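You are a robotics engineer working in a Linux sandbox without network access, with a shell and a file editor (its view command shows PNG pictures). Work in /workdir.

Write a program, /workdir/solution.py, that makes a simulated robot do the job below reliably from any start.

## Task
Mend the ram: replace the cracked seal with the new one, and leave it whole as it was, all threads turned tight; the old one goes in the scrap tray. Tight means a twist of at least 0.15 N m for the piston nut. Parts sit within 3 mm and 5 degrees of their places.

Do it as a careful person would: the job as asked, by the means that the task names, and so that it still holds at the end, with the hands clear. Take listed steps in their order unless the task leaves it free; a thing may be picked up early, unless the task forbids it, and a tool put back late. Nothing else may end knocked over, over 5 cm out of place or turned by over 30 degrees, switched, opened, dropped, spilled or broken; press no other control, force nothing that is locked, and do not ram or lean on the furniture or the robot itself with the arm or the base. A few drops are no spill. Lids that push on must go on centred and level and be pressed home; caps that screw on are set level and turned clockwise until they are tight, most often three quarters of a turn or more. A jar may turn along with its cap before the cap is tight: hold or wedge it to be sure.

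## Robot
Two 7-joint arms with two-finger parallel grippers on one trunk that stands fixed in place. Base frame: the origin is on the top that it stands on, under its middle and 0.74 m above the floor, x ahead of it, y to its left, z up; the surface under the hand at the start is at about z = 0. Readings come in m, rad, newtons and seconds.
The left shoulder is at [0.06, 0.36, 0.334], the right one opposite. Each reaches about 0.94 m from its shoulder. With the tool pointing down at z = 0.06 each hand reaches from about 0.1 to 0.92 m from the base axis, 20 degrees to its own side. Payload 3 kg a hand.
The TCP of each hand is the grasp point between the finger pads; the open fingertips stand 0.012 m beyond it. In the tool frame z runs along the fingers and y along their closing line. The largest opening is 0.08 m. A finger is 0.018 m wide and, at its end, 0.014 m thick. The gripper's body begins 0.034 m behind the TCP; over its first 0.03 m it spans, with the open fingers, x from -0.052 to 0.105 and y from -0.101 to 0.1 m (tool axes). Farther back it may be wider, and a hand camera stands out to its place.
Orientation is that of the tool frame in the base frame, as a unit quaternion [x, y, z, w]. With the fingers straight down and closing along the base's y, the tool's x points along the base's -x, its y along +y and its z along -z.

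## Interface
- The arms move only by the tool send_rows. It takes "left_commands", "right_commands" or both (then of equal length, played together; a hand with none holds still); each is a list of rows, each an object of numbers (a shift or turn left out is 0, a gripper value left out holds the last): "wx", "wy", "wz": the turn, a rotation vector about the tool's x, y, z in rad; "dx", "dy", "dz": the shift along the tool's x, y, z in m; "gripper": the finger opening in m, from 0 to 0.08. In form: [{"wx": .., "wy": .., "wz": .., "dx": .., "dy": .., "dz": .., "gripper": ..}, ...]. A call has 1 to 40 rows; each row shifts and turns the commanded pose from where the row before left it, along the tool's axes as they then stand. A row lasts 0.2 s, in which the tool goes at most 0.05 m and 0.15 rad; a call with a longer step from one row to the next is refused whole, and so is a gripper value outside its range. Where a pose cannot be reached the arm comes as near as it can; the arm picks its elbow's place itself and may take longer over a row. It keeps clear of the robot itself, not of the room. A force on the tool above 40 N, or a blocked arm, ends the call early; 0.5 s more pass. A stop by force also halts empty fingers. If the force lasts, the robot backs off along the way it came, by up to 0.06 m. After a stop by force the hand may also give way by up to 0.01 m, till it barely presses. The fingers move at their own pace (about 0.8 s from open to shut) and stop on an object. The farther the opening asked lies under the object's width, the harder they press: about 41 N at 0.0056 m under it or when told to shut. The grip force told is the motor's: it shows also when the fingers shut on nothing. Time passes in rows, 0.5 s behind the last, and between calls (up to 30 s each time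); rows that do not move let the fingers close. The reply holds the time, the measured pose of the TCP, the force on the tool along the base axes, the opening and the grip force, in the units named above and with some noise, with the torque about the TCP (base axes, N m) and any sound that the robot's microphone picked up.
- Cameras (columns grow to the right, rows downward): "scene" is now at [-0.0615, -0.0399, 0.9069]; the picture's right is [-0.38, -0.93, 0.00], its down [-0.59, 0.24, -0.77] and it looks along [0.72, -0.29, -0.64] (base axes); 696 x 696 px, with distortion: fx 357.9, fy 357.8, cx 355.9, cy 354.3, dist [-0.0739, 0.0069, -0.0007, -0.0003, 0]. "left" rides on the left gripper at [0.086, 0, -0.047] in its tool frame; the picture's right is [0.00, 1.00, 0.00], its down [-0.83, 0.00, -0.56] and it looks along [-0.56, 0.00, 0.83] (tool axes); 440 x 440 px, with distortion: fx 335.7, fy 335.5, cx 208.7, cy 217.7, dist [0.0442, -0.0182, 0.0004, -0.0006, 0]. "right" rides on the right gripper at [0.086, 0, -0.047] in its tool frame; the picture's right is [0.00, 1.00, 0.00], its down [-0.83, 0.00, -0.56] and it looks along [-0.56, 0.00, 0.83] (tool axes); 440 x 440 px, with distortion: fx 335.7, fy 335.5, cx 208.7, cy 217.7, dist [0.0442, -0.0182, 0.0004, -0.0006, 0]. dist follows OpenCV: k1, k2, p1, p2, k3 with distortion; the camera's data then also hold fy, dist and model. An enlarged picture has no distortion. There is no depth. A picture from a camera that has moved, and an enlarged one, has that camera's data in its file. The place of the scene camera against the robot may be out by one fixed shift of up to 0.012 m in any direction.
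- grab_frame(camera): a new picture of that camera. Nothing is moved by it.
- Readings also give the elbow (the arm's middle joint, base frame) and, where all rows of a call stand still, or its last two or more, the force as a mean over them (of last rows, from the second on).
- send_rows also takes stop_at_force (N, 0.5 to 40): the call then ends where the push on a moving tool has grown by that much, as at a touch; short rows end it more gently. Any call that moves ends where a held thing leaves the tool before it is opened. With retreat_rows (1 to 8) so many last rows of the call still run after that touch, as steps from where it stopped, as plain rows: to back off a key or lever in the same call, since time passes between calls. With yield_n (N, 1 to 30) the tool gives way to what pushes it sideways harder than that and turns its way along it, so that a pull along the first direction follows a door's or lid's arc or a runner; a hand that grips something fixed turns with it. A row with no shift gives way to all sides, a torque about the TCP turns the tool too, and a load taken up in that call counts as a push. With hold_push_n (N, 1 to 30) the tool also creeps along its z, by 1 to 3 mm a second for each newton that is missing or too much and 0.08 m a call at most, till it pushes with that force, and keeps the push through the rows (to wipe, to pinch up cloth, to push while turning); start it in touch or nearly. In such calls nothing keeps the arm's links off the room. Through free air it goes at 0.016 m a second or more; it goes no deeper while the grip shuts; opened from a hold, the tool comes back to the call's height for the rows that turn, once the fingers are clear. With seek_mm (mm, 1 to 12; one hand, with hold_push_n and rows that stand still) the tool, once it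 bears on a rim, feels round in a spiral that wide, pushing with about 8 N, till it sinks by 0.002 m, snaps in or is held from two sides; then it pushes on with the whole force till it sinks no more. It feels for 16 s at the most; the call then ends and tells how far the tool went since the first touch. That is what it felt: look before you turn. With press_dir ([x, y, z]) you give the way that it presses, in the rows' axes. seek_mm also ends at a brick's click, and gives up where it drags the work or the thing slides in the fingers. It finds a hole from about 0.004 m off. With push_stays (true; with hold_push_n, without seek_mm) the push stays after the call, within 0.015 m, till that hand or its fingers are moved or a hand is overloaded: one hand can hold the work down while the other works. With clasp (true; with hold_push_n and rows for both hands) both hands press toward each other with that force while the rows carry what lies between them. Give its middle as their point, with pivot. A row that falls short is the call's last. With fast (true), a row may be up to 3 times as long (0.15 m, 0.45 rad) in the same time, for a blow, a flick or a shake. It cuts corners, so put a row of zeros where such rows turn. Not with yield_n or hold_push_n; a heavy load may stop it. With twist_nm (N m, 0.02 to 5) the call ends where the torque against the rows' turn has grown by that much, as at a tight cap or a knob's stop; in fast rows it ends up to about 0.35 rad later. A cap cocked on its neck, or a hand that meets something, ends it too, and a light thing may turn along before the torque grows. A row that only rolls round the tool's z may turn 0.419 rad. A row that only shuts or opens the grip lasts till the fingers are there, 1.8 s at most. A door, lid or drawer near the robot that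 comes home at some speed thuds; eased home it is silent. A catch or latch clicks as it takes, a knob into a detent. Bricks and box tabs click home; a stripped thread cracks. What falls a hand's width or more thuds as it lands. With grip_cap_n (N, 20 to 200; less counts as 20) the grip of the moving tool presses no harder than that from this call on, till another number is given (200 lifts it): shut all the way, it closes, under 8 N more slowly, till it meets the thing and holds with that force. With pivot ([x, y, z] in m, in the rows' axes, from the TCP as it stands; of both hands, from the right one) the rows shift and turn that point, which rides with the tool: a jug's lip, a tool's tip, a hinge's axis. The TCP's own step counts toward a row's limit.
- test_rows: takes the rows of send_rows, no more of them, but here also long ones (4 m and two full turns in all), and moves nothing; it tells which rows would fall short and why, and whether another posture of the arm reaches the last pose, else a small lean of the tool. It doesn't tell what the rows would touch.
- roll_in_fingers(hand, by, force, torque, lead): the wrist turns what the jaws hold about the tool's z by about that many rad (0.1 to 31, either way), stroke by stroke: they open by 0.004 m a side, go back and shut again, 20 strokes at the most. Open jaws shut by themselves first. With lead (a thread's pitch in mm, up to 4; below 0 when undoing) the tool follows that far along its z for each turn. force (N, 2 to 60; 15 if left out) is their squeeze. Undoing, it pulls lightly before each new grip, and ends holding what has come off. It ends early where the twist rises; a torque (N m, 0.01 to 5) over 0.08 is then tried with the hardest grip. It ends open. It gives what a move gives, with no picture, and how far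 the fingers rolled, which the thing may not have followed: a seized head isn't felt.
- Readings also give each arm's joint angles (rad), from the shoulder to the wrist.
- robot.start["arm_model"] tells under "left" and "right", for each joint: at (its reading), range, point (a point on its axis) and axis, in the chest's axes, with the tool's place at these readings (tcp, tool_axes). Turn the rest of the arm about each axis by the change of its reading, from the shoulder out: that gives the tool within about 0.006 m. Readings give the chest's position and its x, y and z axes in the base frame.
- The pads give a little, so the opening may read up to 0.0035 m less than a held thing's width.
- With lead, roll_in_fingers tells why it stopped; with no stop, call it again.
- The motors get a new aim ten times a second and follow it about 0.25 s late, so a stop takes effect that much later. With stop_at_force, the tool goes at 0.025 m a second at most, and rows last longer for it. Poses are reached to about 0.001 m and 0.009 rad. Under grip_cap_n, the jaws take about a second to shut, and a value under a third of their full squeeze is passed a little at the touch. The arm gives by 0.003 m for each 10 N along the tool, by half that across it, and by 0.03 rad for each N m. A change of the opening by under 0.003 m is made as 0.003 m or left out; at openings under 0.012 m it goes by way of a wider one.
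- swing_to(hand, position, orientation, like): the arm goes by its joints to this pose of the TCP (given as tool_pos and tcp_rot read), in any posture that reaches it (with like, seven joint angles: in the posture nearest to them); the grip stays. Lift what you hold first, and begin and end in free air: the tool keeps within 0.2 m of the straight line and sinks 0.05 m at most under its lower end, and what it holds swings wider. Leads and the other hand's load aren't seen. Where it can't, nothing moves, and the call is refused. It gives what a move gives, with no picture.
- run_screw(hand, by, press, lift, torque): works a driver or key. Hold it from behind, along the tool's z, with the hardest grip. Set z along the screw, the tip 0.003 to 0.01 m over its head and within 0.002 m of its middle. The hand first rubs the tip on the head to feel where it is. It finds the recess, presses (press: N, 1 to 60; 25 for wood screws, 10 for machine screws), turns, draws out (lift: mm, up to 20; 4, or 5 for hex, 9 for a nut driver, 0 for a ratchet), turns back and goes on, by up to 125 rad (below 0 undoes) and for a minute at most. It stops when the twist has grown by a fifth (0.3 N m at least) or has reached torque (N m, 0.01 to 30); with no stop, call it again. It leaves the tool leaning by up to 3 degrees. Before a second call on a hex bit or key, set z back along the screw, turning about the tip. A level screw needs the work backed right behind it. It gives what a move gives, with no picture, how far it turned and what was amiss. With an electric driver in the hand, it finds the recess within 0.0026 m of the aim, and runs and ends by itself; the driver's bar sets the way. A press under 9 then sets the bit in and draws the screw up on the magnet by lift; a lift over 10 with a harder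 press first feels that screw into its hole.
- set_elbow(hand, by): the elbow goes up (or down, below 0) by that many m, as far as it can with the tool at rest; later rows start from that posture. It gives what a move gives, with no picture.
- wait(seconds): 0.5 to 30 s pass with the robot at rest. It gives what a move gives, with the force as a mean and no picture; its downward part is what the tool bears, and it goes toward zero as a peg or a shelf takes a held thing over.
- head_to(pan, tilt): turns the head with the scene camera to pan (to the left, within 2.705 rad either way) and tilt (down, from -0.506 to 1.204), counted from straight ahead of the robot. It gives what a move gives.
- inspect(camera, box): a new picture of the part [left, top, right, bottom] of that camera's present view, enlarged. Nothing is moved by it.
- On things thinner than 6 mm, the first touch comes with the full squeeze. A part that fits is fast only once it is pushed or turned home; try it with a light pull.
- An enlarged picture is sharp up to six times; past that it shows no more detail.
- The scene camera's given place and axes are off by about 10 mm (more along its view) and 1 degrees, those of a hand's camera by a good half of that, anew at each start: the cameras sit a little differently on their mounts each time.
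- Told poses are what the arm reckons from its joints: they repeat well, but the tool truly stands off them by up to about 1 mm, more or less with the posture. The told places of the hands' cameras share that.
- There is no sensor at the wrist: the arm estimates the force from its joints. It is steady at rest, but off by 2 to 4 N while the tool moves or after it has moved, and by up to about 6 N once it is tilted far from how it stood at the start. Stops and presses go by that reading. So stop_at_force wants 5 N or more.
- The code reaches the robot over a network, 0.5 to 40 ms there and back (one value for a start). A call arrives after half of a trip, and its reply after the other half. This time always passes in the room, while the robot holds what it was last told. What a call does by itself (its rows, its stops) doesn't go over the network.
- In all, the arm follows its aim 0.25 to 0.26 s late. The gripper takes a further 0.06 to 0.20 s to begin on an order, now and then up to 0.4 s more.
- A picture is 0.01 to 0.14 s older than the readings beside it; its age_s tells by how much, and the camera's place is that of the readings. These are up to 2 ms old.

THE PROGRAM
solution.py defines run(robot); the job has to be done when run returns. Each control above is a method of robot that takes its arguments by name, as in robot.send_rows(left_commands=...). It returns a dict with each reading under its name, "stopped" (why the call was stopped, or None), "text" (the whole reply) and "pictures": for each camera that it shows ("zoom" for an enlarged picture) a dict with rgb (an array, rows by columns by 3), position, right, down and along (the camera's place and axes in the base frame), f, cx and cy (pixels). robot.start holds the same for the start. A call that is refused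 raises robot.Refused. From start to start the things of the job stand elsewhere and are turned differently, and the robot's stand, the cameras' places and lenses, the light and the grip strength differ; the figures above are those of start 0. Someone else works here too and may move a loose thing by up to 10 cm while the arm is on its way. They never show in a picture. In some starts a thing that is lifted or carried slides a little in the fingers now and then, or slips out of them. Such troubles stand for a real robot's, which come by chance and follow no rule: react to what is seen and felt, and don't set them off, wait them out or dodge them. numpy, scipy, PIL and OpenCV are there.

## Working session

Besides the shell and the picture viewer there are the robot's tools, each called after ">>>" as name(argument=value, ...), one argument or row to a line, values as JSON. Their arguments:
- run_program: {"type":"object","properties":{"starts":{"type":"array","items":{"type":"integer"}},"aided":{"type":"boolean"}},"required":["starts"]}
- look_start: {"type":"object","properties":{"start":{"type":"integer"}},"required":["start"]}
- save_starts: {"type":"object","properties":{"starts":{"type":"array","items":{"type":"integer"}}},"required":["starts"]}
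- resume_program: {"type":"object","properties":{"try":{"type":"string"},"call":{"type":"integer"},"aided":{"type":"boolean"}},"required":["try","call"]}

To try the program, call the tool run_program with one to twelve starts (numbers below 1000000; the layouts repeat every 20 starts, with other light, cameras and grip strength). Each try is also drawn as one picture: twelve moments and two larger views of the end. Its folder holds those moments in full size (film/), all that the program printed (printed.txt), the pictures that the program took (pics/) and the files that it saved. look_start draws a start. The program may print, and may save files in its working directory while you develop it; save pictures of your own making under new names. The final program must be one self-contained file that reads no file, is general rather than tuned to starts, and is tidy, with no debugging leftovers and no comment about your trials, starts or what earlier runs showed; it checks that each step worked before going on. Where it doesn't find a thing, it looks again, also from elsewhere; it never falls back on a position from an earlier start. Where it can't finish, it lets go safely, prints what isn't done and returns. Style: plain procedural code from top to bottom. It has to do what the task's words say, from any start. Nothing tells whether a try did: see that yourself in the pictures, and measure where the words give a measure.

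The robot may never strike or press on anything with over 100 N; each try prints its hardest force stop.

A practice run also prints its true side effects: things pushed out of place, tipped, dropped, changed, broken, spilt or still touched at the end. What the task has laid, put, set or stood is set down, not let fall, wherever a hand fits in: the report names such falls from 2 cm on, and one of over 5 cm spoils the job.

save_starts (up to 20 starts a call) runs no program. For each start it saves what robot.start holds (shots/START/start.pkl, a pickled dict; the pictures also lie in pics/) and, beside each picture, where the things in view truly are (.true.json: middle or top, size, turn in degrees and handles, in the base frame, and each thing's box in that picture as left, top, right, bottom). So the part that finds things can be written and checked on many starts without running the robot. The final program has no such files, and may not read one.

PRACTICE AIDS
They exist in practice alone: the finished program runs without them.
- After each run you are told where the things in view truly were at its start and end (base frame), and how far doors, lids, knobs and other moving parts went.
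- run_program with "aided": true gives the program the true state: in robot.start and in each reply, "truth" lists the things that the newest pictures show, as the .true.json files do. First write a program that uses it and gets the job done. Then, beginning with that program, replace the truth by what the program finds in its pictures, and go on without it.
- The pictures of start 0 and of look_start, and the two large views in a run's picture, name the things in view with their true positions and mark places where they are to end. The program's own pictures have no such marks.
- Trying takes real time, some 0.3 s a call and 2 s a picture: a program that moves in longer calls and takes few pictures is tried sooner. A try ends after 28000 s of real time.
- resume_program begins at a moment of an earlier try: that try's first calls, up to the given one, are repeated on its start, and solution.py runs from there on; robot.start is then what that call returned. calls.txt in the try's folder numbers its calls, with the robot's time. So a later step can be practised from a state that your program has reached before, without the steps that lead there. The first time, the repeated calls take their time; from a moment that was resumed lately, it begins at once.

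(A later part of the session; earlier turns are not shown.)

```bash
cd /workdir && wc -l dev/src/* && cat dev/src/10_head.py dev/src/20_arm.py
```

```text
  238 dev/src/10_head.py
  137 dev/src/20_arm.py
  248 dev/src/30_move.py
  275 dev/src/40_see.py
  425 dev/src/50_find.py
  281 dev/src/60_handle.py
  423 dev/src/70_job.py
 2027 total
"""Mend the ram: strip the piston, swap its cracked seal for the new one and build it up again.

The scene camera gives the lie of the bench, the hand cameras (calibrated on the ram) the exact
places. Every move is checked against a model of the arms and of what stands on the bench.
Lengths are in metres, angles in radians; a pose is a pair (position, axes as columns).
"""
import itertools

import cv2
import numpy as np
from scipy.sparse.csgraph import dijkstra
from scipy.spatial.transform import Rotation

UP = np.array([0.0, 0.0, 1.0])
LEVEL = np.eye(3)
FLIP = np.diag([1.0, -1.0, -1.0])
ORIGIN = (np.zeros(3), LEVEL)
OTHER = {'right': 'left', 'left': 'right'}

# The parts: height of the underside when in place, own height, outer and bore radius, how far
# above the underside the fingers end, and the colour.
PARTS = {
    'piston nut': dict(seat=0.1505, height=0.014, outer=0.0125, bore=0.0063, bite=0.003, colour='steel'),
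    'thick washer': dict(seat=0.1455, height=0.005, outer=0.016, bore=0.0075, bite=0.0008, colour='steel'),
    'cushion sleeve': dict(seat=0.1255, height=0.020, outer=0.013, bore=0.0075, bite=0.004, colour='brass'),
    'buffer ring': dict(seat=0.1165, height=0.009, outer=0.019, bore=0.0075, bite=0.002, colour='red'),
    'piston plate': dict(seat=0.1065, height=0.010, outer=0.0245, bore=0.0075, bite=0.002, colour='steel'),
    'guide ring': dict(seat=0.098, height=0.008, outer=0.025, bore=0.0186, bite=0.002, colour='dark'),
    'backing ring': dict(seat=0.092, height=0.006, outer=0.0255, bore=0.0186, bite=0.0017, colour='white'),
    'cracked seal': dict(seat=0.082, height=0.010, outer=0.0255, bore=0.0186, bite=0.0025, colour='tan'),
    'new seal': dict(seat=0.082, height=0.010, outer=0.0257, bore=0.0186, bite=0.002, colour='azure'),
}
NUT, OLD_SEAL, NEW_SEAL = 'piston nut', 'cracked seal', 'new seal'
RINGS = ['thick washer', 'cushion sleeve', 'buffer ring', 'piston plate', 'guide ring', 'backing ring']
ROD_TOP, HUB_TOP, HUB_RADIUS = 0.169, 0.1065, 0.018
NUT_FLATS, PITCH, THREAD_TURNS = 0.019, 0.00175, 6.05
BOLTS = list(itertools.product((-0.063, 0.063), (-0.043, 0.043)))
MAST = [((-0.035, -0.035, 0), (0.035, 0.035, 0.085)), ((-0.11, -0.028, 0.08), (0.075, 0.028, 0.107)),
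        ((-0.12, -0.022, 0.1), (0.018, 0.022, 0.4)), ((-0.2, -0.03, 0.4), (-0.015, 0.03, 0.8))]
SHEET_LEAN, SHEET_HEIGHT, TRAY_FLOOR = np.radians(26), 0.297, 0.004

# Leaning this far, the palm passes the rod and the hand still stays off the bench.
LEAN = np.radians(48)
REST = np.array([0.0, -0.6, -1.2, 2.0, -0.5, 1.5, 0.3])
LEG = np.array([0.6, 0.6, 0.8, 0.6, 1.1, 0.9, 2.0])  # how far each joint goes in one swing

# The right arm, stretched upright, as balls (link, x, y, z from the shoulder, radius).
# The left arm is its mirror image.
ARM_BALLS = np.array([
    (0, -0.02, 0, -0.27, 0.1), (0, 0, 0, -0.19, 0.07), (1, 0, 0, -0.11, 0.065), (1, 0, -0.07, 0, 0.06),
    (2, 0, 0.07, 0, 0.06), (2, 0, 0, 0.12, 0.065), (3, 0, 0, 0.22, 0.06), (3, 0.08, 0.055, 0.316, 0.058),
    (4, 0.08, -0.055, 0.316, 0.058), (4, 0, 0, 0.41, 0.06), (5, 0, 0.01, 0.48, 0.06), (5, 0, 0.07, 0.55, 0.04),
    (5, 0, 0.085, 0.62, 0.04), (5, 0, 0.075, 0.7, 0.055), (6, 0, 0, 0.7, 0.055), (6, -0.088, 0, 0.665, 0.05),
    (6, -0.088, 0, 0.72, 0.05), (7, -0.088, 0, 0.78, 0.048), (7, -0.088, 0, 0.845, 0.045),
    (7, -0.088, 0.07, 0.835, 0.045), (7, -0.088, -0.07, 0.835, 0.045), (7, 0.002, 0, 0.848, 0.025),
    (7, -0.088, 0.04, 0.9, 0.022), (7, -0.088, -0.04, 0.9, 0.022)])
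BALL_LINK = ARM_BALLS[:, 0].astype(int)
BALL_RADIUS = ARM_BALLS[:, 4]
GIVE = 0.0003  # how far the arm gives for each newton
ROOMY = 0.03   # more room than this is no better
SWING_ROOM = 0.02
EDGE = 0.06    # change of log colour per pixel that makes an edge

STATE = {}     # the robot, its last readings, and how the job stands
ARMS = {}      # for each hand: the arm's model, what it holds, where it finds the ram
MOUNT = {}     # for each camera: its shift and turn on its mount
WOOD = {}      # for each camera: the colour of the bench
FIXED = {}     # poses of the ram, the leaflet, the tray, the block and the tube
LYING = {}     # poses of the loose parts on the bench


class Unfinished(Exception):
    """The job cannot be carried on."""


# ---------------------------------------------------------------- geometry

def turned(vector):
    return Rotation.from_rotvec(vector).as_matrix()


def turn_of(matrix):
    return Rotation.from_matrix(matrix).as_rotvec()


def unit(vector):
    return vector / np.maximum(np.linalg.norm(vector, axis=-1, keepdims=True), 1e-12)


def wrapped(angle, period=2 * np.pi):
    return (angle + period / 2) % period - period / 2


def heading(angle):
    return np.stack([np.cos(angle), np.sin(angle), 0 * angle], -1)


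def bearing(vector):
    return np.arctan2(vector[..., 1], vector[..., 0])


def circle_of(count):
    return np.arange(count) * 2 * np.pi / count


def pointing(azimuth, lean):
    """Tool axes with the fingers leaning from straight down toward an azimuth, camera in front."""
    ahead = heading(azimuth)
    x = ahead * np.cos(lean) + UP * np.sin(lean)
    z = ahead * np.sin(lean) - UP * np.cos(lean)
    return np.stack([x, np.cross(z, x), z], -1)


def facing(axis):
    """Axes whose z is the given one, turned as little as can be from level."""
    across = np.cross(UP, axis)
    size = np.linalg.norm(across, axis=-1, keepdims=True)
    return turned(unit(across + [1e-9, 0, 0]) * np.arctan2(size, axis[..., 2:]))


def tilt_of(axes):
    return float(np.arccos(np.clip(axes[2, 2], -1, 1)))


def solid(pose, low, high, margin, radius=0.0, wall=None):
    """A box in a pose's axes; a radius rounds it outward in x and y, a wall makes it hollow."""
    low, high = np.array(low, float), np.array(high, float)
    return dict(middle=pose[0] + pose[1] @ (low + high) / 2, axes=pose[1], half=(high - low) / 2,
                margin=margin, radius=radius, wall=wall)


def round_solid(pose, low, high, radius, margin, wall=None):
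    return solid(pose, (0, 0, low), (0, 0, high), margin, radius, wall)


def distance(points, thing):
    """Signed distance of points from a solid."""
    x, y, z = np.moveaxis(np.abs((points - thing['middle']) @ thing['axes']) - thing['half'], -1, 0)
    flat = np.hypot(np.maximum(x, 0), np.maximum(y, 0)) + np.minimum(np.maximum(x, y), 0) - thing['radius']
    if thing['wall']:
        flat = np.maximum(flat, -flat - thing['wall'])
    return np.hypot(np.maximum(flat, 0), np.maximum(z, 0)) + np.minimum(np.maximum(flat, z), 0)


def room_for(points, radii, solids):
    """For each set of balls, the least room to the solids beyond their margins."""
    room = np.full(len(points), ROOMY)
    if not len(points):
        return room
    middle = points.mean(1)
    reach = (np.linalg.norm(points - middle[:, None], axis=2) + radii).max()
    for thing in solids:
        near = distance(middle, thing) < reach + ROOMY + thing['margin']
        if near.any():
            room[near] = np.minimum(room[near], (distance(points[near], thing) - radii).min(1) - thing['margin'])
    return room


def skin_of(boxes, spacing):
    """Points on the faces of boxes."""
    points = []
    for box in boxes:
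        grid = np.array(list(itertools.product(*[np.linspace(-1, 1, int(2 * half / spacing) + 2) for half in box['half']])))
        points.append(box['middle'] + (grid[(np.abs(grid) == 1).any(1)] * box['half']) @ box['axes'].T)
    return np.vstack(points)


def hand_boxes(pose):
    """The gripper's body with its camera, for a pose of the tool."""
    camera = (pose[0] + pose[1] @ (0.086, 0, -0.047), pose[1] @ turned((0, -0.594, 0)))
    boxes = [((-0.02, -0.102, -0.06), (0.02, 0.102, -0.034)), ((-0.03, -0.102, -0.1), (0.03, 0.102, -0.06)),
             ((-0.052, -0.016, -0.08), (-0.03, 0.016, -0.0455)), ((0.03, -0.006, -0.1), (0.085, 0.006, -0.066)),
             ((-0.042, -0.042, -0.155), (0.042, 0.042, -0.1)), ((-0.022, -0.09, -0.135), (0.022, 0.09, -0.1))]
    return [solid(pose, low, high, 0.0) for low, high in boxes] + [solid(camera, (-0.013, -0.013, -0.025), (0.013, 0.013, 0.001), 0.0)]


def finger_boxes(pose, opening):
    boxes = []
    for side, (width, thickness, back, front) in itertools.product(
            (1, -1), ((0.009, 0.014, -0.009, 0.012), (0.01, 0.02, -0.02, -0.009), (0.0105, 0.027, -0.036, -0.02))):
        near, far = sorted((side * opening / 2, side * (opening / 2 + thickness)))
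        boxes.append(solid(pose, (-width, near, back), (width, far, front), 0.0))
    return boxes


HAND_SKIN = skin_of(hand_boxes(ORIGIN), 0.013)
BENCH = solid(ORIGIN, (-2, -2, -1), (2, 2, 0), 0.0)


# ---------------------------------------------------------------- what stands on the bench

def part_solids(name, pose, margin=0.002):
    """A part's pose is that of its middle."""
    top, outer, bore = PARTS[name]['height'] / 2, PARTS[name]['outer'], PARTS[name]['bore']
    steps = [(top, NUT_FLATS / 2), (0.002 - top, outer)] if name == NUT else [(top, outer)]
    return [round_solid(pose, -top, height, radius, margin, radius - bore) for height, radius in steps]


def seated(name, ram):
    return ram[0] + UP * (PARTS[name]['seat'] + PARTS[name]['height'] / 2), ram[1]


def stack_solids(ram):
    """The rod with all that is on it."""
    return ([round_solid(ram, 0.03, ROD_TOP, 0.005, 0.006), round_solid(ram, 0.06, 0.082, 0.025, 0.004),
             round_solid(ram, 0.06, HUB_TOP, HUB_RADIUS, 0.004)]
            + [thing for name in STATE['on rod'] for thing in part_solids(name, seated(name, ram), 0.004)])


def sheet_of(leaflet):
    return leaflet[0], leaflet[1] @ turned((-SHEET_LEAN, 0, 0))


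def solids_of(name, pose):
    """What stands fast on the bench, as solids."""
    if name == 'ram':
        return ([solid(pose, (-0.075, -0.055, 0), (0.075, 0.055, 0.012), 0.002),
                 solid(pose, (-0.04, -0.026, 0), (0.04, 0.026, 0.038), 0.003),
                 solid(pose, (-0.033, -0.033, 0), (0.033, 0.033, 0.031), 0.002)]
                + [round_solid((pose[0] + pose[1] @ (*bolt, 0), LEVEL), 0, 0.02, 0.006, 0.002) for bolt in BOLTS])
    if name == 'leaflet':
        return [solid(sheet_of(pose), (-0.21, 0, 0), (0.21, 0.06, SHEET_HEIGHT), 0.012),
                solid(pose, (-0.21, 0.13, 0), (0.21, 0.195, 0.2), 0.012)]
    if name == 'tray':
        return [solid(pose, (-0.07, -0.055, 0), (0.07, 0.055, 0.032), 0.003, wall=0.003)]
    if name == 'block':
        return [solid(pose, (-0.04, -0.04, 0), (0.04, 0.04, 0.01), 0.0015), round_solid(pose, 0, 0.016, 0.015, 0.0015)]
    return [solid(pose, (-0.125, -0.04, 0), (0.125, 0.04, 0.09), 0.015)]


def bench_solids(without=()):
    """All that a hand has to keep clear of, the head's mast included, but for the things named."""
    solids = [round_solid(ORIGIN, 0, 0.055, 0.05, 0.005)] + [solid(ORIGIN, low, high, 0.007) for low, high in MAST if 'mast' not in without]
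    for name, pose in FIXED.items():
        solids += solids_of(name, pose) * (name not in without)
    if 'ram' in FIXED and 'stack' not in without:
        solids += stack_solids(FIXED['ram'])
    return solids + [thing for name, pose in LYING.items() if name not in without for thing in part_solids(name, pose)]

# ---------------------------------------------------------------- the arms

def load_arm(hand, start):
    model, chest = start['arm_model'][hand], np.array(start['chest position'])
    low, high = np.array(model['range']).T
    arm = ARMS[hand] = dict(
        at=np.array(model['at']), low=low, high=high, point=np.array(model['point']) + chest,
        axis=unit(np.array(model['axis'])), tcp=np.array(model['tcp']) + chest,
        tool=turned(turn_of(np.array(model['tool_axes']).T)), ram=None, holds=None, gripped=0.0)
    arm['shoulder'] = arm['point'][0]
    turns, shifts = links(hand, np.zeros((1, 7)))
    upright = arm['shoulder'] + ARM_BALLS[:, 1:4] * (1, 1 if hand == 'right' else -1, 1)
    arm['balls'] = np.einsum('kji,kj->ki', turns[0, BALL_LINK], upright - shifts[0, BALL_LINK])


def links(hand, joints):
    """How each link is turned and shifted from where the arm's model has it."""
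    arm = ARMS[hand]
    own = turned(((joints - arm['at'])[..., None] * arm['axis']).reshape(-1, 3)).reshape(-1, 7, 3, 3)
    slide = arm['point'] - np.einsum('nkij,kj->nki', own, arm['point'])
    turns, shifts = np.tile(LEVEL, (len(joints), 8, 1, 1)), np.zeros((len(joints), 8, 3))
    for k in range(7):
        shifts[:, k + 1] = shifts[:, k] + (turns[:, k] @ slide[:, k, :, None])[..., 0]
        turns[:, k + 1] = turns[:, k] @ own[:, k]
    return turns, shifts


def tool_at(hand, joints):
    turns, shifts = links(hand, np.atleast_2d(joints))
    return turns[:, 7] @ ARMS[hand]['tcp'] + shifts[:, 7], turns[:, 7] @ ARMS[hand]['tool']


def balls_at(hand, joints):
    turns, shifts = links(hand, np.atleast_2d(joints))
    return np.einsum('nkij,kj->nki', turns[:, BALL_LINK], ARMS[hand]['balls']) + shifts[:, BALL_LINK]


def strain(hand, joints):
    """How awkward postures are (near the joints' ends, twisted, or with a straight wrist), and its slope."""
    arm = ARMS[hand]
    above, below = np.exp((arm['low'] - joints) / 0.15), np.exp((joints - arm['high']) / 0.15)
    cost, slope = 3 * (above + below).sum(1), 20 * (below - above)
    straight = np.exp(-(joints[:, 5] / 0.25) ** 2)
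    slope[:, 2] += 0.6 * joints[:, 2]
    slope[:, 5] -= 32 * joints[:, 5] * straight
    return cost + 0.3 * joints[:, 2] ** 2 + straight, slope


def solve_joints(hand, places, axes, joints, steps, ease=0.15):
    """Joint angles for tool poses, from given ones on, and whether they get there."""
    arm = ARMS[hand]
    joints = np.array(joints, float)
    low, high = np.minimum(arm['low'] + 0.03, joints), np.maximum(arm['high'] - 0.03, joints)
    stuck = np.zeros(joints.shape, bool)
    for step in range(steps + 1):
        turns, shifts = links(hand, joints)
        tcp = turns[:, 7] @ arm['tcp'] + shifts[:, 7]
        miss = np.hstack([places - tcp, 0.3 * turn_of(axes @ (turns[:, 7] @ arm['tool']).transpose(0, 2, 1))])
        if step == steps:
            return joints, np.linalg.norm(miss, axis=1) < 0.002
        about = np.einsum('nkij,kj->nki', turns[:, :7], arm['axis'])
        through = np.einsum('nkij,kj->nki', turns[:, :7], arm['point']) + shifts[:, :7]
        effect = np.concatenate([np.cross(about, tcp[:, None] - through), 0.3 * about], 2) * ~stuck[..., None]
        relief = -ease * np.clip(strain(hand, joints)[1], -1, 1) * (step < 0.7 * steps)
        rest = miss - np.einsum('nki,nk->ni', effect, relief)
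        change = relief + (effect @ np.linalg.solve(effect.transpose(0, 2, 1) @ effect + 2e-4 * np.eye(6), rest[..., None]))[..., 0]
        joints += change * np.minimum(1, 0.5 / np.maximum(np.abs(change).max(1, keepdims=True), 1e-9))
        stuck = (joints < low) | (joints > high)
        joints = np.clip(joints, low, high)


def first_guesses(hand, places, axes):
    """Three postures for each pose to start from, with the last joint already rolled about right."""
    arm = ARMS[hand]
    swing = bearing(places - 0.2 * axes[:, :, 2] - arm['shoulder']) * arm['axis'][0, 2]
    guesses = []
    for twist, bend in ((0.0, 1.3), (2.0, 0.8), (-2.0, 0.8)):
        joints = np.column_stack([swing, np.tile((0.2, 0, 2.2, twist, bend, 0), (len(places), 1))])
        wanted = tool_at(hand, joints)[1].transpose(0, 2, 1) @ axes
        roll = np.arctan2(wanted[:, 1, 0] - wanted[:, 0, 1], wanted[:, 0, 0] + wanted[:, 1, 1]) * roll_sense(hand)
        middle = (arm['low'][6] + arm['high'][6]) / 2
        joints[:, 6] = middle + wrapped(roll - middle)
        guesses.append(np.clip(joints, arm['low'] + 0.03, arm['high'] - 0.03))
    return guesses


def roll_sense(hand):
    return np.sign(ARMS[hand]['axis'][6] @ ARMS[hand]['tool'][:, 2])


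def hand_room(places, axes, opening, solids, load=()):
    """Room round the hand and its load; none if it would go into the bench."""
    skin = np.vstack([HAND_SKIN, skin_of(finger_boxes(ORIGIN, opening), 0.007), *load])
    rooms = []
    for first in range(0, len(places), 500):
        points = places[first:first + 500, None] + skin @ axes[first:first + 500].transpose(0, 2, 1)
        above = (points[:, :len(HAND_SKIN), 2].min(1) > 0.003) & (points[:, :, 2].min(1) > -0.002)
        rooms.append(np.where(above, room_for(points, 0.0, solids), -1))
    return np.concatenate(rooms)


def gaps(balls, these, others, those):
    apart = np.linalg.norm(balls[:, these, None] - others[:, None, those], axis=3)
    return (apart - BALL_RADIUS[these, None] - BALL_RADIUS[those]).min((1, 2))


def arm_room(hand, joints, solids, other):
    """Room round the arm: to the bench and its things, to itself, and to the other arm's posture."""
    balls, others = balls_at(hand, joints), balls_at(OTHER[hand], other)
    arm = (BALL_LINK > 2) & (BALL_LINK < 7)
    return np.min([room_for(balls[:, arm], BALL_RADIUS[arm] + 0.008, solids),
                   (balls[:, arm, 2] - BALL_RADIUS[arm]).min(1) - 0.01,
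                   gaps(balls, BALL_LINK >= 6, balls, BALL_LINK <= 3) - 0.012,
                   gaps(balls, BALL_LINK < 7, others, BALL_LINK >= 0) - 0.015,
                   gaps(balls, BALL_LINK == 7, others, BALL_LINK < 7) - 0.015], 0)


def tightness(room):
    return np.where(room > 0, 2 * (1 - np.minimum(room, ROOMY) / ROOMY) ** 2, np.inf)


def postures(hand, places, axes, opening, solids, like=None):
    """The easiest posture for each tool pose, and its cost (infinite where there is none)."""
    cost = tightness(hand_room(places, axes, opening, solids))
    best, least = np.zeros((len(places), 7)), np.full(len(places), np.inf)
    free = np.flatnonzero(np.isfinite(cost) & (np.linalg.norm(places - ARMS[hand]['shoulder'], axis=1) < 0.97))
    if not len(free):
        return best, least
    guesses = first_guesses(hand, places[free], axes[free]) if like is None else [np.broadcast_to(like, best.shape)[free]]
    for guess in guesses:
        joints, there = solve_joints(hand, places[free], axes[free], guess, 40 if like is None else 20)
        total = np.where(there, cost[free] + strain(hand, joints)[0] + tightness(arm_room(hand, joints, solids, REST)), np.inf)
        better = total < least[free]
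        best[free[better]], least[free[better]] = joints[better], total[better]
    return best, least
```

```bash
cd /workdir && cat dev/src/30_move.py dev/src/40_see.py
```

```text
# ---------------------------------------------------------------- moving

def call(control, **arguments):
    reply = getattr(STATE['robot'], control)(**arguments)
    if 'left_tool_pos' in reply:
        STATE['readings'] = reply
    return reply


def pose_of(hand):
    readings = STATE['readings']
    return np.array(readings[hand + '_tool_pos']), Rotation.from_quat(readings[hand + '_tcp_rot']).as_matrix()


def joints_of(hand):
    return np.array(STATE['readings'][hand + '_joint angles'])


def opening_of(hand):
    return STATE['readings'][hand + '_opening']


def shifted(pose, vector):
    return pose[0] + vector, pose[1]


def line(start, end, step=0.035, long_way=False):
    """Poses from one (left out) to another; the turn about the vertical goes the short or the long way."""
    spin = wrapped(bearing(end[1][:, 1]) - bearing(start[1][:, 1]))
    spin -= 2 * np.pi * np.sign(spin) * long_way
    rest = turn_of(start[1].T @ turned(-UP * spin) @ end[1])
    count = int(np.ceil(max(np.linalg.norm(end[0] - start[0]) / step, (abs(spin) + np.linalg.norm(rest)) / 0.14, 1e-3)))
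    return [(start[0] + (end[0] - start[0]) * share, turned(UP * spin * share) @ start[1] @ turned(rest * share))
            for share in np.arange(1, count + 1) / count]


def rows_through(poses):
    return [dict(zip(('dx', 'dy', 'dz', 'wx', 'wy', 'wz'), map(float, [*(b[0] - a[0]) @ a[1], *turn_of(a[1].T @ b[1])])))
            for a, b in zip(poses, poses[1:])]


def send(hand, rows, **options):
    """Plays rows; tells whether they ran to their end."""
    for first in range(0, len(rows), 40):
        if call('send_rows', **{hand + '_commands': rows[first:first + 40]}, **options)['stopped']:
            return False
    return True


def within_reach(hand, poses):
    """The robot's own word on a path that begins where the hand is."""
    rows = rows_through(poses[:-1:len(poses) // 39 + 1] + poses[-1:])
    return 'fall short' not in call('test_rows', **{hand + '_commands': rows})['text']


def run_along(hand, poses):
    return send(hand, rows_through(poses)) and np.linalg.norm(pose_of(hand)[0] - poses[-1][0]) < 0.01


def move(hand, goal, step=0.03, **options):
    start = pose_of(hand)
    return send(hand, rows_through([start] + line(start, goal, step)) + [{}], **options)


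def lift(hand, height, step=0.03, **options):
    return move(hand, shifted(pose_of(hand), UP * height), step, **options)


def settle(hand, goal, within=0.0003):
    """Takes out what the arm falls short of a pose."""
    for _ in range(4):
        place, axes = pose_of(hand)
        if np.linalg.norm(goal[0] - place) < within and np.linalg.norm(turn_of(axes.T @ goal[1])) < 0.012:
            break
        move(hand, goal, 0.01)


def unwind(hand, joints):
    """Rolls the wrist back to where it stands in a posture."""
    roll = (joints[6] - joints_of(hand)[6]) * roll_sense(hand)
    count = int(abs(roll) / 0.3) + 1
    send(hand, [{'wz': float(roll / count)}] * count)


def open_to(hand, opening):
    send(hand, [{'gripper': float(min(opening, 0.08))}])
    ARMS[hand]['holds'] = None


def load_of(hand):
    """Points round the part that the hand holds, in tool axes."""
    if not ARMS[hand]['holds']:
        return []
    name, (place, axes) = ARMS[hand]['holds']
    rim = PARTS[name]['outer'] * heading(circle_of(16))
    return [place + (rim * size + UP * side * PARTS[name]['height'] / 2) @ axes.T for side in (1, -1) for size in (1, 0.5)]


def surroundings(hand, without=()):
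    other = pose_of(OTHER[hand])
    return bench_solids(without) + hand_boxes(other) + finger_boxes(other, opening_of(OTHER[hand]))


def follow(hand, joints, poses, solids, room=0.0):
    """The posture at the end of a path, or None where the arm can't follow it freely."""
    places, axes = map(np.array, zip(*poses))
    rooms = hand_room(places, axes, opening_of(hand), solids, load_of(hand))
    if rooms.min() < min(room, rooms[0] - 0.001, max(rooms[-1] - 0.001, 0)):
        return None
    track = [joints]
    for k in range(1, len(poses)):
        following, there = solve_joints(hand, places[k:k + 1], axes[k:k + 1], [track[-1]], 4, 0.02)
        if not there[0] or np.abs(following[0] - track[-1]).max() > 0.7:
            return None
        track.append(following[0])
    rooms = arm_room(hand, np.array(track), solids, joints_of(OTHER[hand]))
    return track[-1] if rooms.min() > min(-0.005, rooms[0] - 0.002) else None


def glide(hand, goal, joints):
    """Goes up, across and down to a pose, as low as there is room; tells whether it got there."""
    start, solids = pose_of(hand), surroundings(hand)
    floor = max(start[0][2], goal[0][2])
    for long_way, height in itertools.product((False, True), [0.0, floor] + [z for z in (0.08, 0.13, 0.21, 0.26, 0.33, 0.4) if z > floor]):
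        over = [shifted(pose, UP * max(height - pose[0][2], 0)) for pose in (start, goal)]
        path = [start] + line(start, over[0]) + [over[0]] + line(over[0], over[1], long_way=long_way) + [over[1]] + line(over[1], goal)
        end = follow(hand, joints_of(hand), path, solids, 0.012)
        if end is not None and np.abs(end - joints).max() < 1.5 and within_reach(hand, path):
            return run_along(hand, path)
    return False


def room_in(hand, joints, solids):
    """Room round the arm, the hand and its load in some postures."""
    return np.minimum(hand_room(*tool_at(hand, joints), opening_of(hand), solids, load_of(hand)),
                      arm_room(hand, joints, solids, joints_of(OTHER[hand])) + 0.015)


def way_up(hand, pose, joints, solids):
    """A path straight up from a pose till there is room to swing, and the posture at its end."""
    path, top = [pose], joints
    for height in (0.03, 0.06, 0.1, 0.15):
        longer = [pose] + line(pose, shifted(pose, UP * height))
        end = follow(hand, joints, longer, solids) if room_in(hand, top[None], solids)[0] < ROOMY else None
        if end is None:
            break
        path, top = longer, end
    return path, top


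def passable(hand, start, end, solids):
    """Whether the joints can go straight from one posture to another; near a tight end less room will do."""
    for step in (0.25, 0.03):
        joints = np.linspace(start, end, int(np.abs(end - start).max() / step) + 3)
        rooms, places = room_in(hand, joints, solids), tool_at(hand, joints)[0]
        needs = [rooms[k] - 0.002 + 0.1 * np.linalg.norm(places - places[k], axis=1) for k in (0, -1)]
        if (rooms < np.minimum(SWING_ROOM, np.minimum(*needs))).any():
            return False
    return True


def waypoints(hand, start, end, solids):
    """Free postures above and beside the straight way of the joints."""
    random = STATE['random']
    joints = start + np.clip(random.uniform(-0.4, 1.4, (160, 1)), 0, 1) * (end - start)
    places, axes = tool_at(hand, joints)
    offsets = random.uniform(0.2, 1, (160, 1)) * (random.normal(0, 0.13, (160, 3)) + UP * 0.3)
    joints = solve_joints(hand, places + offsets, turned(random.normal(0, 0.15, (160, 3))) @ axes, joints, 10)[0]
    return joints[room_in(hand, joints, solids) > SWING_ROOM + 0.004]


def route(hand, start, end, solids):
    """Postures by way of which the joints get freely from one posture to another; none if there is no way."""
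    if passable(hand, start, end, solids):
        return [end]
    nodes = np.vstack([start, end, waypoints(hand, start, end, solids)])
    places, cleared = tool_at(hand, nodes)[0], set()
    costs = 0.1 + np.linalg.norm(places[:, None] - places, axis=2) + 0.15 * np.linalg.norm(nodes[:, None] - nodes, axis=2)
    for _ in range(300):
        following = dijkstra(costs, indices=1, return_predecessors=True)[1]
        if following[0] < 0:
            break
        path = [0]
        while path[-1] != 1:
            path.append(following[path[-1]])
        for one, other in zip(path, path[1:]):
            if (one, other) not in cleared and not passable(hand, nodes[one], nodes[other], solids):
                costs[one, other] = costs[other, one] = np.inf
                break
            cleared.add((one, other))
        else:
            return list(nodes[path[1:]])
    return []


def swing_through(hand, stations):
    """Goes by the joints through some postures, in legs so short that the arm takes them straight."""
    for end in stations:
        start = joints_of(hand)
        for joints in np.linspace(start, end, int(np.max(np.abs(end - start) / LEG)) + 2)[1:]:
            place, axes = (value[0] for value in tool_at(hand, joints))
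            try:
                if call('swing_to', hand=hand, position=place.tolist(), like=joints.tolist(),
                        orientation=Rotation.from_matrix(axes).as_quat().tolist())['stopped']:
                    return False
            except STATE['robot'].Refused:
                return False
    return bool(stations)


def swing(hand, goal, joints):
    """Goes up, over by the joints and down to a pose; tells whether it got there."""
    load, solids = ARMS[hand]['holds'], surroundings(hand) + [BENCH]
    coming, top = way_up(hand, goal, joints, solids)
    for _ in range(2):
        leaving, _ = way_up(hand, pose_of(hand), joints_of(hand), solids)
        if len(leaving) > 1 and not has_lost(hand, load) and within_reach(hand, leaving):
            run_along(hand, leaving)
        if not has_lost(hand, load) and swing_through(hand, route(hand, joints_of(hand), top, solids)):
            path = [pose_of(hand), *coming[::-1]]
            return len(coming) == 1 or (within_reach(hand, path) and run_along(hand, path))
    return False


def travel(hand, goal, joints):
    """Takes the hand to a pose, in about the given posture; tells whether it got there."""
    load = ARMS[hand]['holds']
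    return glide(hand, goal, joints) or (not has_lost(hand, load) and swing(hand, goal, joints))


def rest(hand):
    """Takes the arm off to its side, out of the work and out of the head's view."""
    for _ in range(4):
        if np.abs(joints_of(hand) - REST).max() < 0.1 or swing(hand, tuple(value[0] for value in tool_at(hand, REST)), REST):
            return
        lift(hand, 0.05, stop_at_force=10)
    raise Unfinished(f'the {hand} arm finds no way to its side')


def still_holds(hand):
    if STATE['readings'][hand + '_grasp_force'] < 8 or opening_of(hand) < max(0.003, ARMS[hand]['gripped'] - 0.005):
        ARMS[hand]['holds'] = None
    return ARMS[hand]['holds'] is not None


def has_lost(hand, load):
    return load is not None and not still_holds(hand)

# ---------------------------------------------------------------- pictures

def picture(camera, box=None):
    """A new picture as log colours, with its camera and what of the hand is in the way."""
    reply = call('grab_frame', camera=camera) if box is None else call('inspect', camera=camera, box=box)
    return view_of(camera, next(iter(reply['pictures'].values())))


def view_of(camera, shot):
    colours = np.log(cv2.GaussianBlur(np.asarray(shot['rgb'], np.float32), (0, 0), 0.8) + 12)
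    screens = [] if camera == 'scene' else finger_boxes(pose_of(camera), opening_of(camera) - 0.003)
    return dict(camera=camera, colours=colours, focal=np.array([shot['f'], shot.get('fy', shot['f'])]),
                centre=np.array([shot['cx'], shot['cy']]), lens=np.array(shot.get('dist', [0.0] * 5)),
                place=np.array(shot['position']), screens=screens, fields={},
                axes=turned(turn_of(np.column_stack([shot['right'], shot['down'], shot['along']]))))


def eye_of(view):
    """The camera's pose, corrected for how it sits on its mount."""
    mount = MOUNT[view['camera']]
    return view['place'] + view['axes'] @ mount[:3], view['axes'] @ turned(mount[3:])


def project(view, points):
    place, axes = eye_of(view)
    local = (points - place) @ axes
    depth = np.maximum(local[..., 2], 0.01)
    x, y = np.clip(local[..., 0] / depth, -1.6, 1.6), np.clip(local[..., 1] / depth, -1.6, 1.6)
    k1, k2, p1, p2, _ = view['lens']
    square = x * x + y * y
    swell = 1 + square * (k1 + k2 * square)
    return np.stack([x * swell + 2 * p1 * x * y + p2 * (square + 2 * x * x),
                     y * swell + 2 * p2 * x * y + p1 * (square + 2 * y * y)], -1) * view['focal'] + view['centre']


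def in_frame(view, pixels):
    return ((pixels > 3) & (pixels < len(view['colours']) - 4)).all(-1)


def sample(image, pixels):
    """Values of an image at pixels (two axes of them); zero outside."""
    return cv2.remap(image, np.ascontiguousarray(pixels, np.float32), None, cv2.INTER_LINEAR)


def pixels_per_metre(view, place):
    eye = eye_of(view)
    return view['focal'][0] / max((place - eye[0]) @ eye[1][:, 2], 0.05)


def close_up(place, radius, view):
    """An enlarged picture from the head of what lies round a place in a full one."""
    size = len(view['colours'])
    half = np.clip(radius * pixels_per_metre(view, place), size / 12, size / 2)
    middle = np.clip(project(view, place), half, size - half)
    return picture('scene', [int(value) for value in (*(middle - half), *(middle + half))])


def in_sight(eye, points, solids):
    """Which points have nothing between them and a camera's place."""
    length = np.linalg.norm(eye - points, axis=-1)
    way, free = (eye - points) / length[:, None], np.ones(len(points), bool)
    for thing in solids:
        size = np.linalg.norm(thing['half'] + [thing['radius'], thing['radius'], 0])
        nearest = ((thing['middle'] - points) * way).sum(1)
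        near = free & (np.linalg.norm(points + way * nearest[:, None] - thing['middle'], axis=1) < size)
        if near.any():
            steps = np.clip(nearest[near, None] + np.linspace(-size, size, 60), 0.001, length[near, None])
            free[near] = (distance(points[near, None] + steps[..., None] * way[near, None], thing) > -0.0004).all(1)
    return free


def tones(view, colours):
    """Redness, blueness and lightness of log colours, counted from those of the bench's wood."""
    red, green, blue = np.moveaxis(colours - WOOD[view['camera']], -1, 0)
    return red - green, blue - green, green


def has_colour(view, colour):
    """A picture that is 1 where the view has a colour."""
    if colour not in view['fields']:
        red, blue, light = tones(view, cv2.GaussianBlur(view['colours'], (0, 0), 0.8))
        grey = (red < -0.1) & (red > -0.4) & (blue > 0.15) & (blue < 0.5)
        view['fields'][colour] = {
            'wood': (np.abs(red - 0.02) < 0.12) & (blue > -0.2) & (blue < 0.15) & (np.abs(light + 0.1) < 0.6),
            'blue': blue - red > 0.8, 'azure': (blue - red > 0.8) * np.where(blue + light > 0.5, 1, 0.4),
            'red': (red > 0.28) & (blue > 0.08),
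            'orange': (red > 0.3) & (blue < 0.0),
            'brass': (red > -0.1) & (red < 0.3) & (blue < -0.08) | (red < -0.05) & (blue < 0.1) & (light > 0.15),
            'tan': (np.abs(red - 0.02) < 0.07) & (blue < -0.04) & (blue > -0.2) & (light > -0.6),
            'steel': grey, 'dark': (red < -0.1) & (blue > 0.15) & (light < -0.25), 'white': grey & (light > -0.15)}[colour].astype(np.float32)
    return view['fields'][colour]


def learn_wood(view, middle):
    spots = grid_round(middle, 0.3, 0.01)
    pixels = project(view, spots)
    colours = sample(view['colours'], pixels[None])[0][in_frame(view, pixels)]
    warmth = colours[:, 0] - colours[:, 2]
    low, high = np.percentile(warmth, (50, 90))
    WOOD[view['camera']] = np.median(colours[(warmth >= low) & (warmth <= high)], 0)


def grid_round(middle, radius, step):
    ticks = np.arange(-round(radius / step), round(radius / step) + 1) * step
    spots = np.stack(np.broadcast_arrays(ticks[:, None], ticks[None], 0.0), -1).reshape(-1, 3)
    return middle + spots[np.linalg.norm(spots, axis=1) <= radius + 1e-9]


# ---------------------------------------------------------------- outlines, and laying them on pictures

def rim(radius, height, count, middle=(0, 0)):
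    """An outline is an array of points, each with the edge's direction."""
    angles = circle_of(count)
    return np.stack([radius * heading(angles) + (*middle, height), heading(angles + np.pi / 2)], 1)


def polygon(corners, count):
    corners = np.array(corners, float)
    sides = np.roll(corners, -1, 0) - corners
    points = corners[:, None] + sides[:, None] * np.linspace(0.12, 0.88, count)[:, None]
    return np.stack([points, np.broadcast_to(unit(sides)[:, None], points.shape)], 2).reshape(-1, 2, 3)


def oblong(x, y, height, count, middle=(0, 0)):
    return polygon(np.array([(x, y, 0), (-x, y, 0), (-x, -y, 0), (x, -y, 0)]) + (*middle, height), count)


def hexagon(height, count):
    return polygon(NUT_FLATS / np.sqrt(3) * heading(circle_of(6) + np.pi / 6) + UP * height, count)


def placed(outline, pose):
    return outline @ pose[1].T + [pose[0], (0, 0, 0)]


def outline_in(view, outline, pose):
    """An outline may be a function of where the camera stands, in the thing's own axes."""
    return outline((view['place'] - pose[0]) @ pose[1]) if callable(outline) else outline


def edge_field(view, blur):
    """How clearly, and which way, edges run at each pixel (as a doubled angle)."""
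    if blur not in view['fields']:
        down, across = np.gradient(view['colours'], axis=(0, 1))
        xx, yy, xy = (across * across).sum(2), (down * down).sum(2), (across * down).sum(2)
        field = np.dstack([yy - xx, -2 * xy]) / (xx + yy + EDGE ** 2)[..., None]
        view['fields'][blur] = cv2.GaussianBlur(field, (0, 0), blur)
    return view['fields'][blur]


def edge_scores(view, outline, places, axes, slack):
    """For one turn and many places: how well an outline lies on edges, give or take some slack."""
    field = edge_field(view, round(max(0.6, 0.5 * slack * pixels_per_metre(view, places.mean(0))), 1))
    points, along = np.moveaxis(outline_in(view, outline, (places.mean(0), axes)) @ axes.T, 1, 0)
    scores = []
    for first in range(0, len(places), 4000):
        spots = places[first:first + 4000, None] + points
        pixels = project(view, spots)
        x, y = np.moveaxis(unit(project(view, spots + 1e-3 * along) - pixels), -1, 0)
        found = sample(field, pixels)
        scores.append((found[..., 0] * (x * x - y * y) + found[..., 1] * 2 * x * y).mean(1))
    return np.concatenate(scores)


def colour_shares(view, colour, points, places):
    """For many places: the share of some points round each that show a colour; a few may be out of the frame."""
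    shares = [[]]
    for first in range(0, len(places), 4000):
        pixels = project(view, places[first:first + 4000, None] + points)
        inside = in_frame(view, pixels)
        shares.append((sample(has_colour(view, colour), pixels) * inside).mean(1) / np.maximum(inside.mean(1), 0.65))
    return np.concatenate(shares)


def on_near_face(view, points, place, axes):
    """Points of a thing's top, turned with it; of its underside where that faces the camera."""
    return points * (1, 1, np.copysign(1, (view['place'] - place) @ axes[:, 2])) @ axes.T


def colour_scores(view, patches, places, axes):
    """A patch is a colour, points of a thing that show it, and the share of them that has to."""
    return np.mean([colour_shares(view, colour, on_near_face(view, points, places[0], axes), places) for colour, points, _ in patches], 0)


def best_poses(views, outline, patches, choices, slack, count, apart):
    """The few poses, some way apart, that lay an outline and its colours best. A choice is (places, axes)."""
    ranked = []
    for places, axes in choices:
        for colour, points, share in patches:
            if len(places):
                places = places[colour_shares(views[0], colour, on_near_face(views[0], points, places[0], axes), places) > share]
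        if len(places):
            scores = sum(edge_scores(view, outline, places, axes, slack) + 0.5 * colour_scores(view, patches, places, axes) for view in views)
            ranked += [(scores[k], (places[k], axes)) for k in np.argsort(-scores)[:20]]
    poses = []
    for _, pose in sorted(ranked, key=lambda entry: -entry[0]):
        if len(poses) < count and all(np.linalg.norm(pose[0] - other[0]) + 0.025 * np.linalg.norm(pose[1][:, 2] - other[1][:, 2]) > apart
                                      for other in poses):
            poses.append(pose)
    return poses


def match_edges(view, outline, reach):
    """For each point of an outline: the nearest clear edge across it, its normal and its strength."""
    pixels = project(view, outline[:, 0])
    along = unit(project(view, outline[:, 0] + 1e-4 * outline[:, 1]) - pixels)
    normals = along[:, ::-1] * (1, -1)
    steps = np.arange(-reach - 1, reach + 1.01, 0.5)
    across = np.clip(pixels[:, None] + steps[:, None] * normals[:, None], 0, len(view['colours']) - 1)
    profile = sample(view['colours'], across)
    slope = np.linalg.norm(profile[:, 2:] - profile[:, :-2], axis=2)
    sideways = np.linalg.norm(sample(view['colours'], across + along[:, None] / 2) - sample(view['colours'], across - along[:, None] / 2), axis=2)
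    peak = (slope[:, 1:-1] >= np.maximum(slope[:, :-2], slope[:, 2:])) & (slope[:, 1:-1] > 1.7 * sideways[:, 2:-2])
    index = np.argmax(peak * np.sqrt(np.minimum(slope[:, 1:-1], 6 * EDGE)) * np.exp(-(steps[2:-2] / reach) ** 2), 1)
    each = np.arange(len(index))
    before, strength, after = (slope[each, index + k] for k in range(3))
    offset = steps[index + 2] + np.clip(0.25 * (before - after) / np.minimum(before - 2 * strength + after, -1e-6), -0.5, 0.5)
    return pixels + offset[:, None] * normals, normals, strength * peak[each, index]


def fit(views, outline, body, pose, spread, slack, solids=(), frame=LEVEL):
    """Lays an outline on the edges of some views, and tells the pose, the share of the outline in
    sight that found an edge, and the share in sight.

    body(pose) gives the solids of the thing itself; spread is how far the pose may be off (shift
    and turn, in the axes of frame); slack is how far away edges are sought at first. Of several
    views each may see the thing a little aside.
    """
    spread = np.r_[spread, np.full(3 * len(views), 0.0007 * (len(views) > 1))]
    free, change = np.flatnonzero(spread), np.zeros(len(spread))
    outlines = [outline_in(view, outline, pose) for view in views]

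    def pose_with(change, k=None):
        aside = 0 if k is None else change[6 + 3 * k:9 + 3 * k]
        return pose[0] + frame @ change[:3] + aside, turned(frame @ change[3:6]) @ pose[1]

    def misses(change):
        return np.concatenate([((project(views[k], placed(outlines[k][seen], pose_with(change, k))[:, 0]) - targets) * normals).sum(1)
                               for k, seen, targets, normals, _, _ in matches])

    for share in (1, 0.7, 0.45, 0.25, 0, 0):
        matches = []
        for k, view in enumerate(views):
            edges = placed(outlines[k], pose_with(change, k))
            seen = in_frame(view, project(view, edges[:, 0]))
            seen[seen] = in_sight(eye_of(view)[0], edges[seen, 0], [*body(pose_with(change, k)), *solids, *view['screens']])
            if seen.any():
                reach = max(2.0, round(max(share * slack, 0.0007) * pixels_per_metre(view, pose[0])))
                matches.append((k, seen, *match_edges(view, edges[seen], reach), np.full(seen.sum(), reach)))
        if not matches:
            return pose, 0.0, 0.0
        strength, reach = (np.concatenate([match[k] for match in matches]) for k in (4, 5))
        for _ in range(3):
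            miss = misses(change)
            effect = np.column_stack([(misses(change + 1e-5 * np.eye(len(change))[k]) - miss) / 1e-5 for k in free])
            weight = np.minimum(strength / (2 * EDGE), 1) ** 2 / (1 + (3.5 * miss / reach) ** 2) / reach ** 2
            change[free] -= np.linalg.solve(effect.T @ (effect * weight[:, None]) + np.diag(spread[free] ** -2),
                                            effect.T @ (weight * miss) + change[free] / spread[free] ** 2)
    found = (np.abs(misses(change)) < 0.5 * reach) & (strength > 0.8 * EDGE)
    return pose_with(change), found.mean(), len(found) / sum(map(len, outlines))


def best_of(results):
    return max(results, key=lambda result: result[0])


def match(views, looks, body, choices, slack, spread, solids, frame=LEVEL):
    """Finds a thing among some choices of pose; tells how well it matches (from 0 to 1) and its pose."""
    outline, patches = looks[:2]
    results = [(0.0, None)]
    for start in best_poses(views, outline, patches, choices, slack, 2 + 2 * len(views), 1.5 * slack):
        pose, found, seen = fit(views, outline, body, start, spread, 1.3 * slack, solids, frame)
        results.append((min(1, 3 * seen) * (found + colour_scores(views[0], patches, pose[0][None], pose[1])[0]) / 2, pose))
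    return best_of(results)
```

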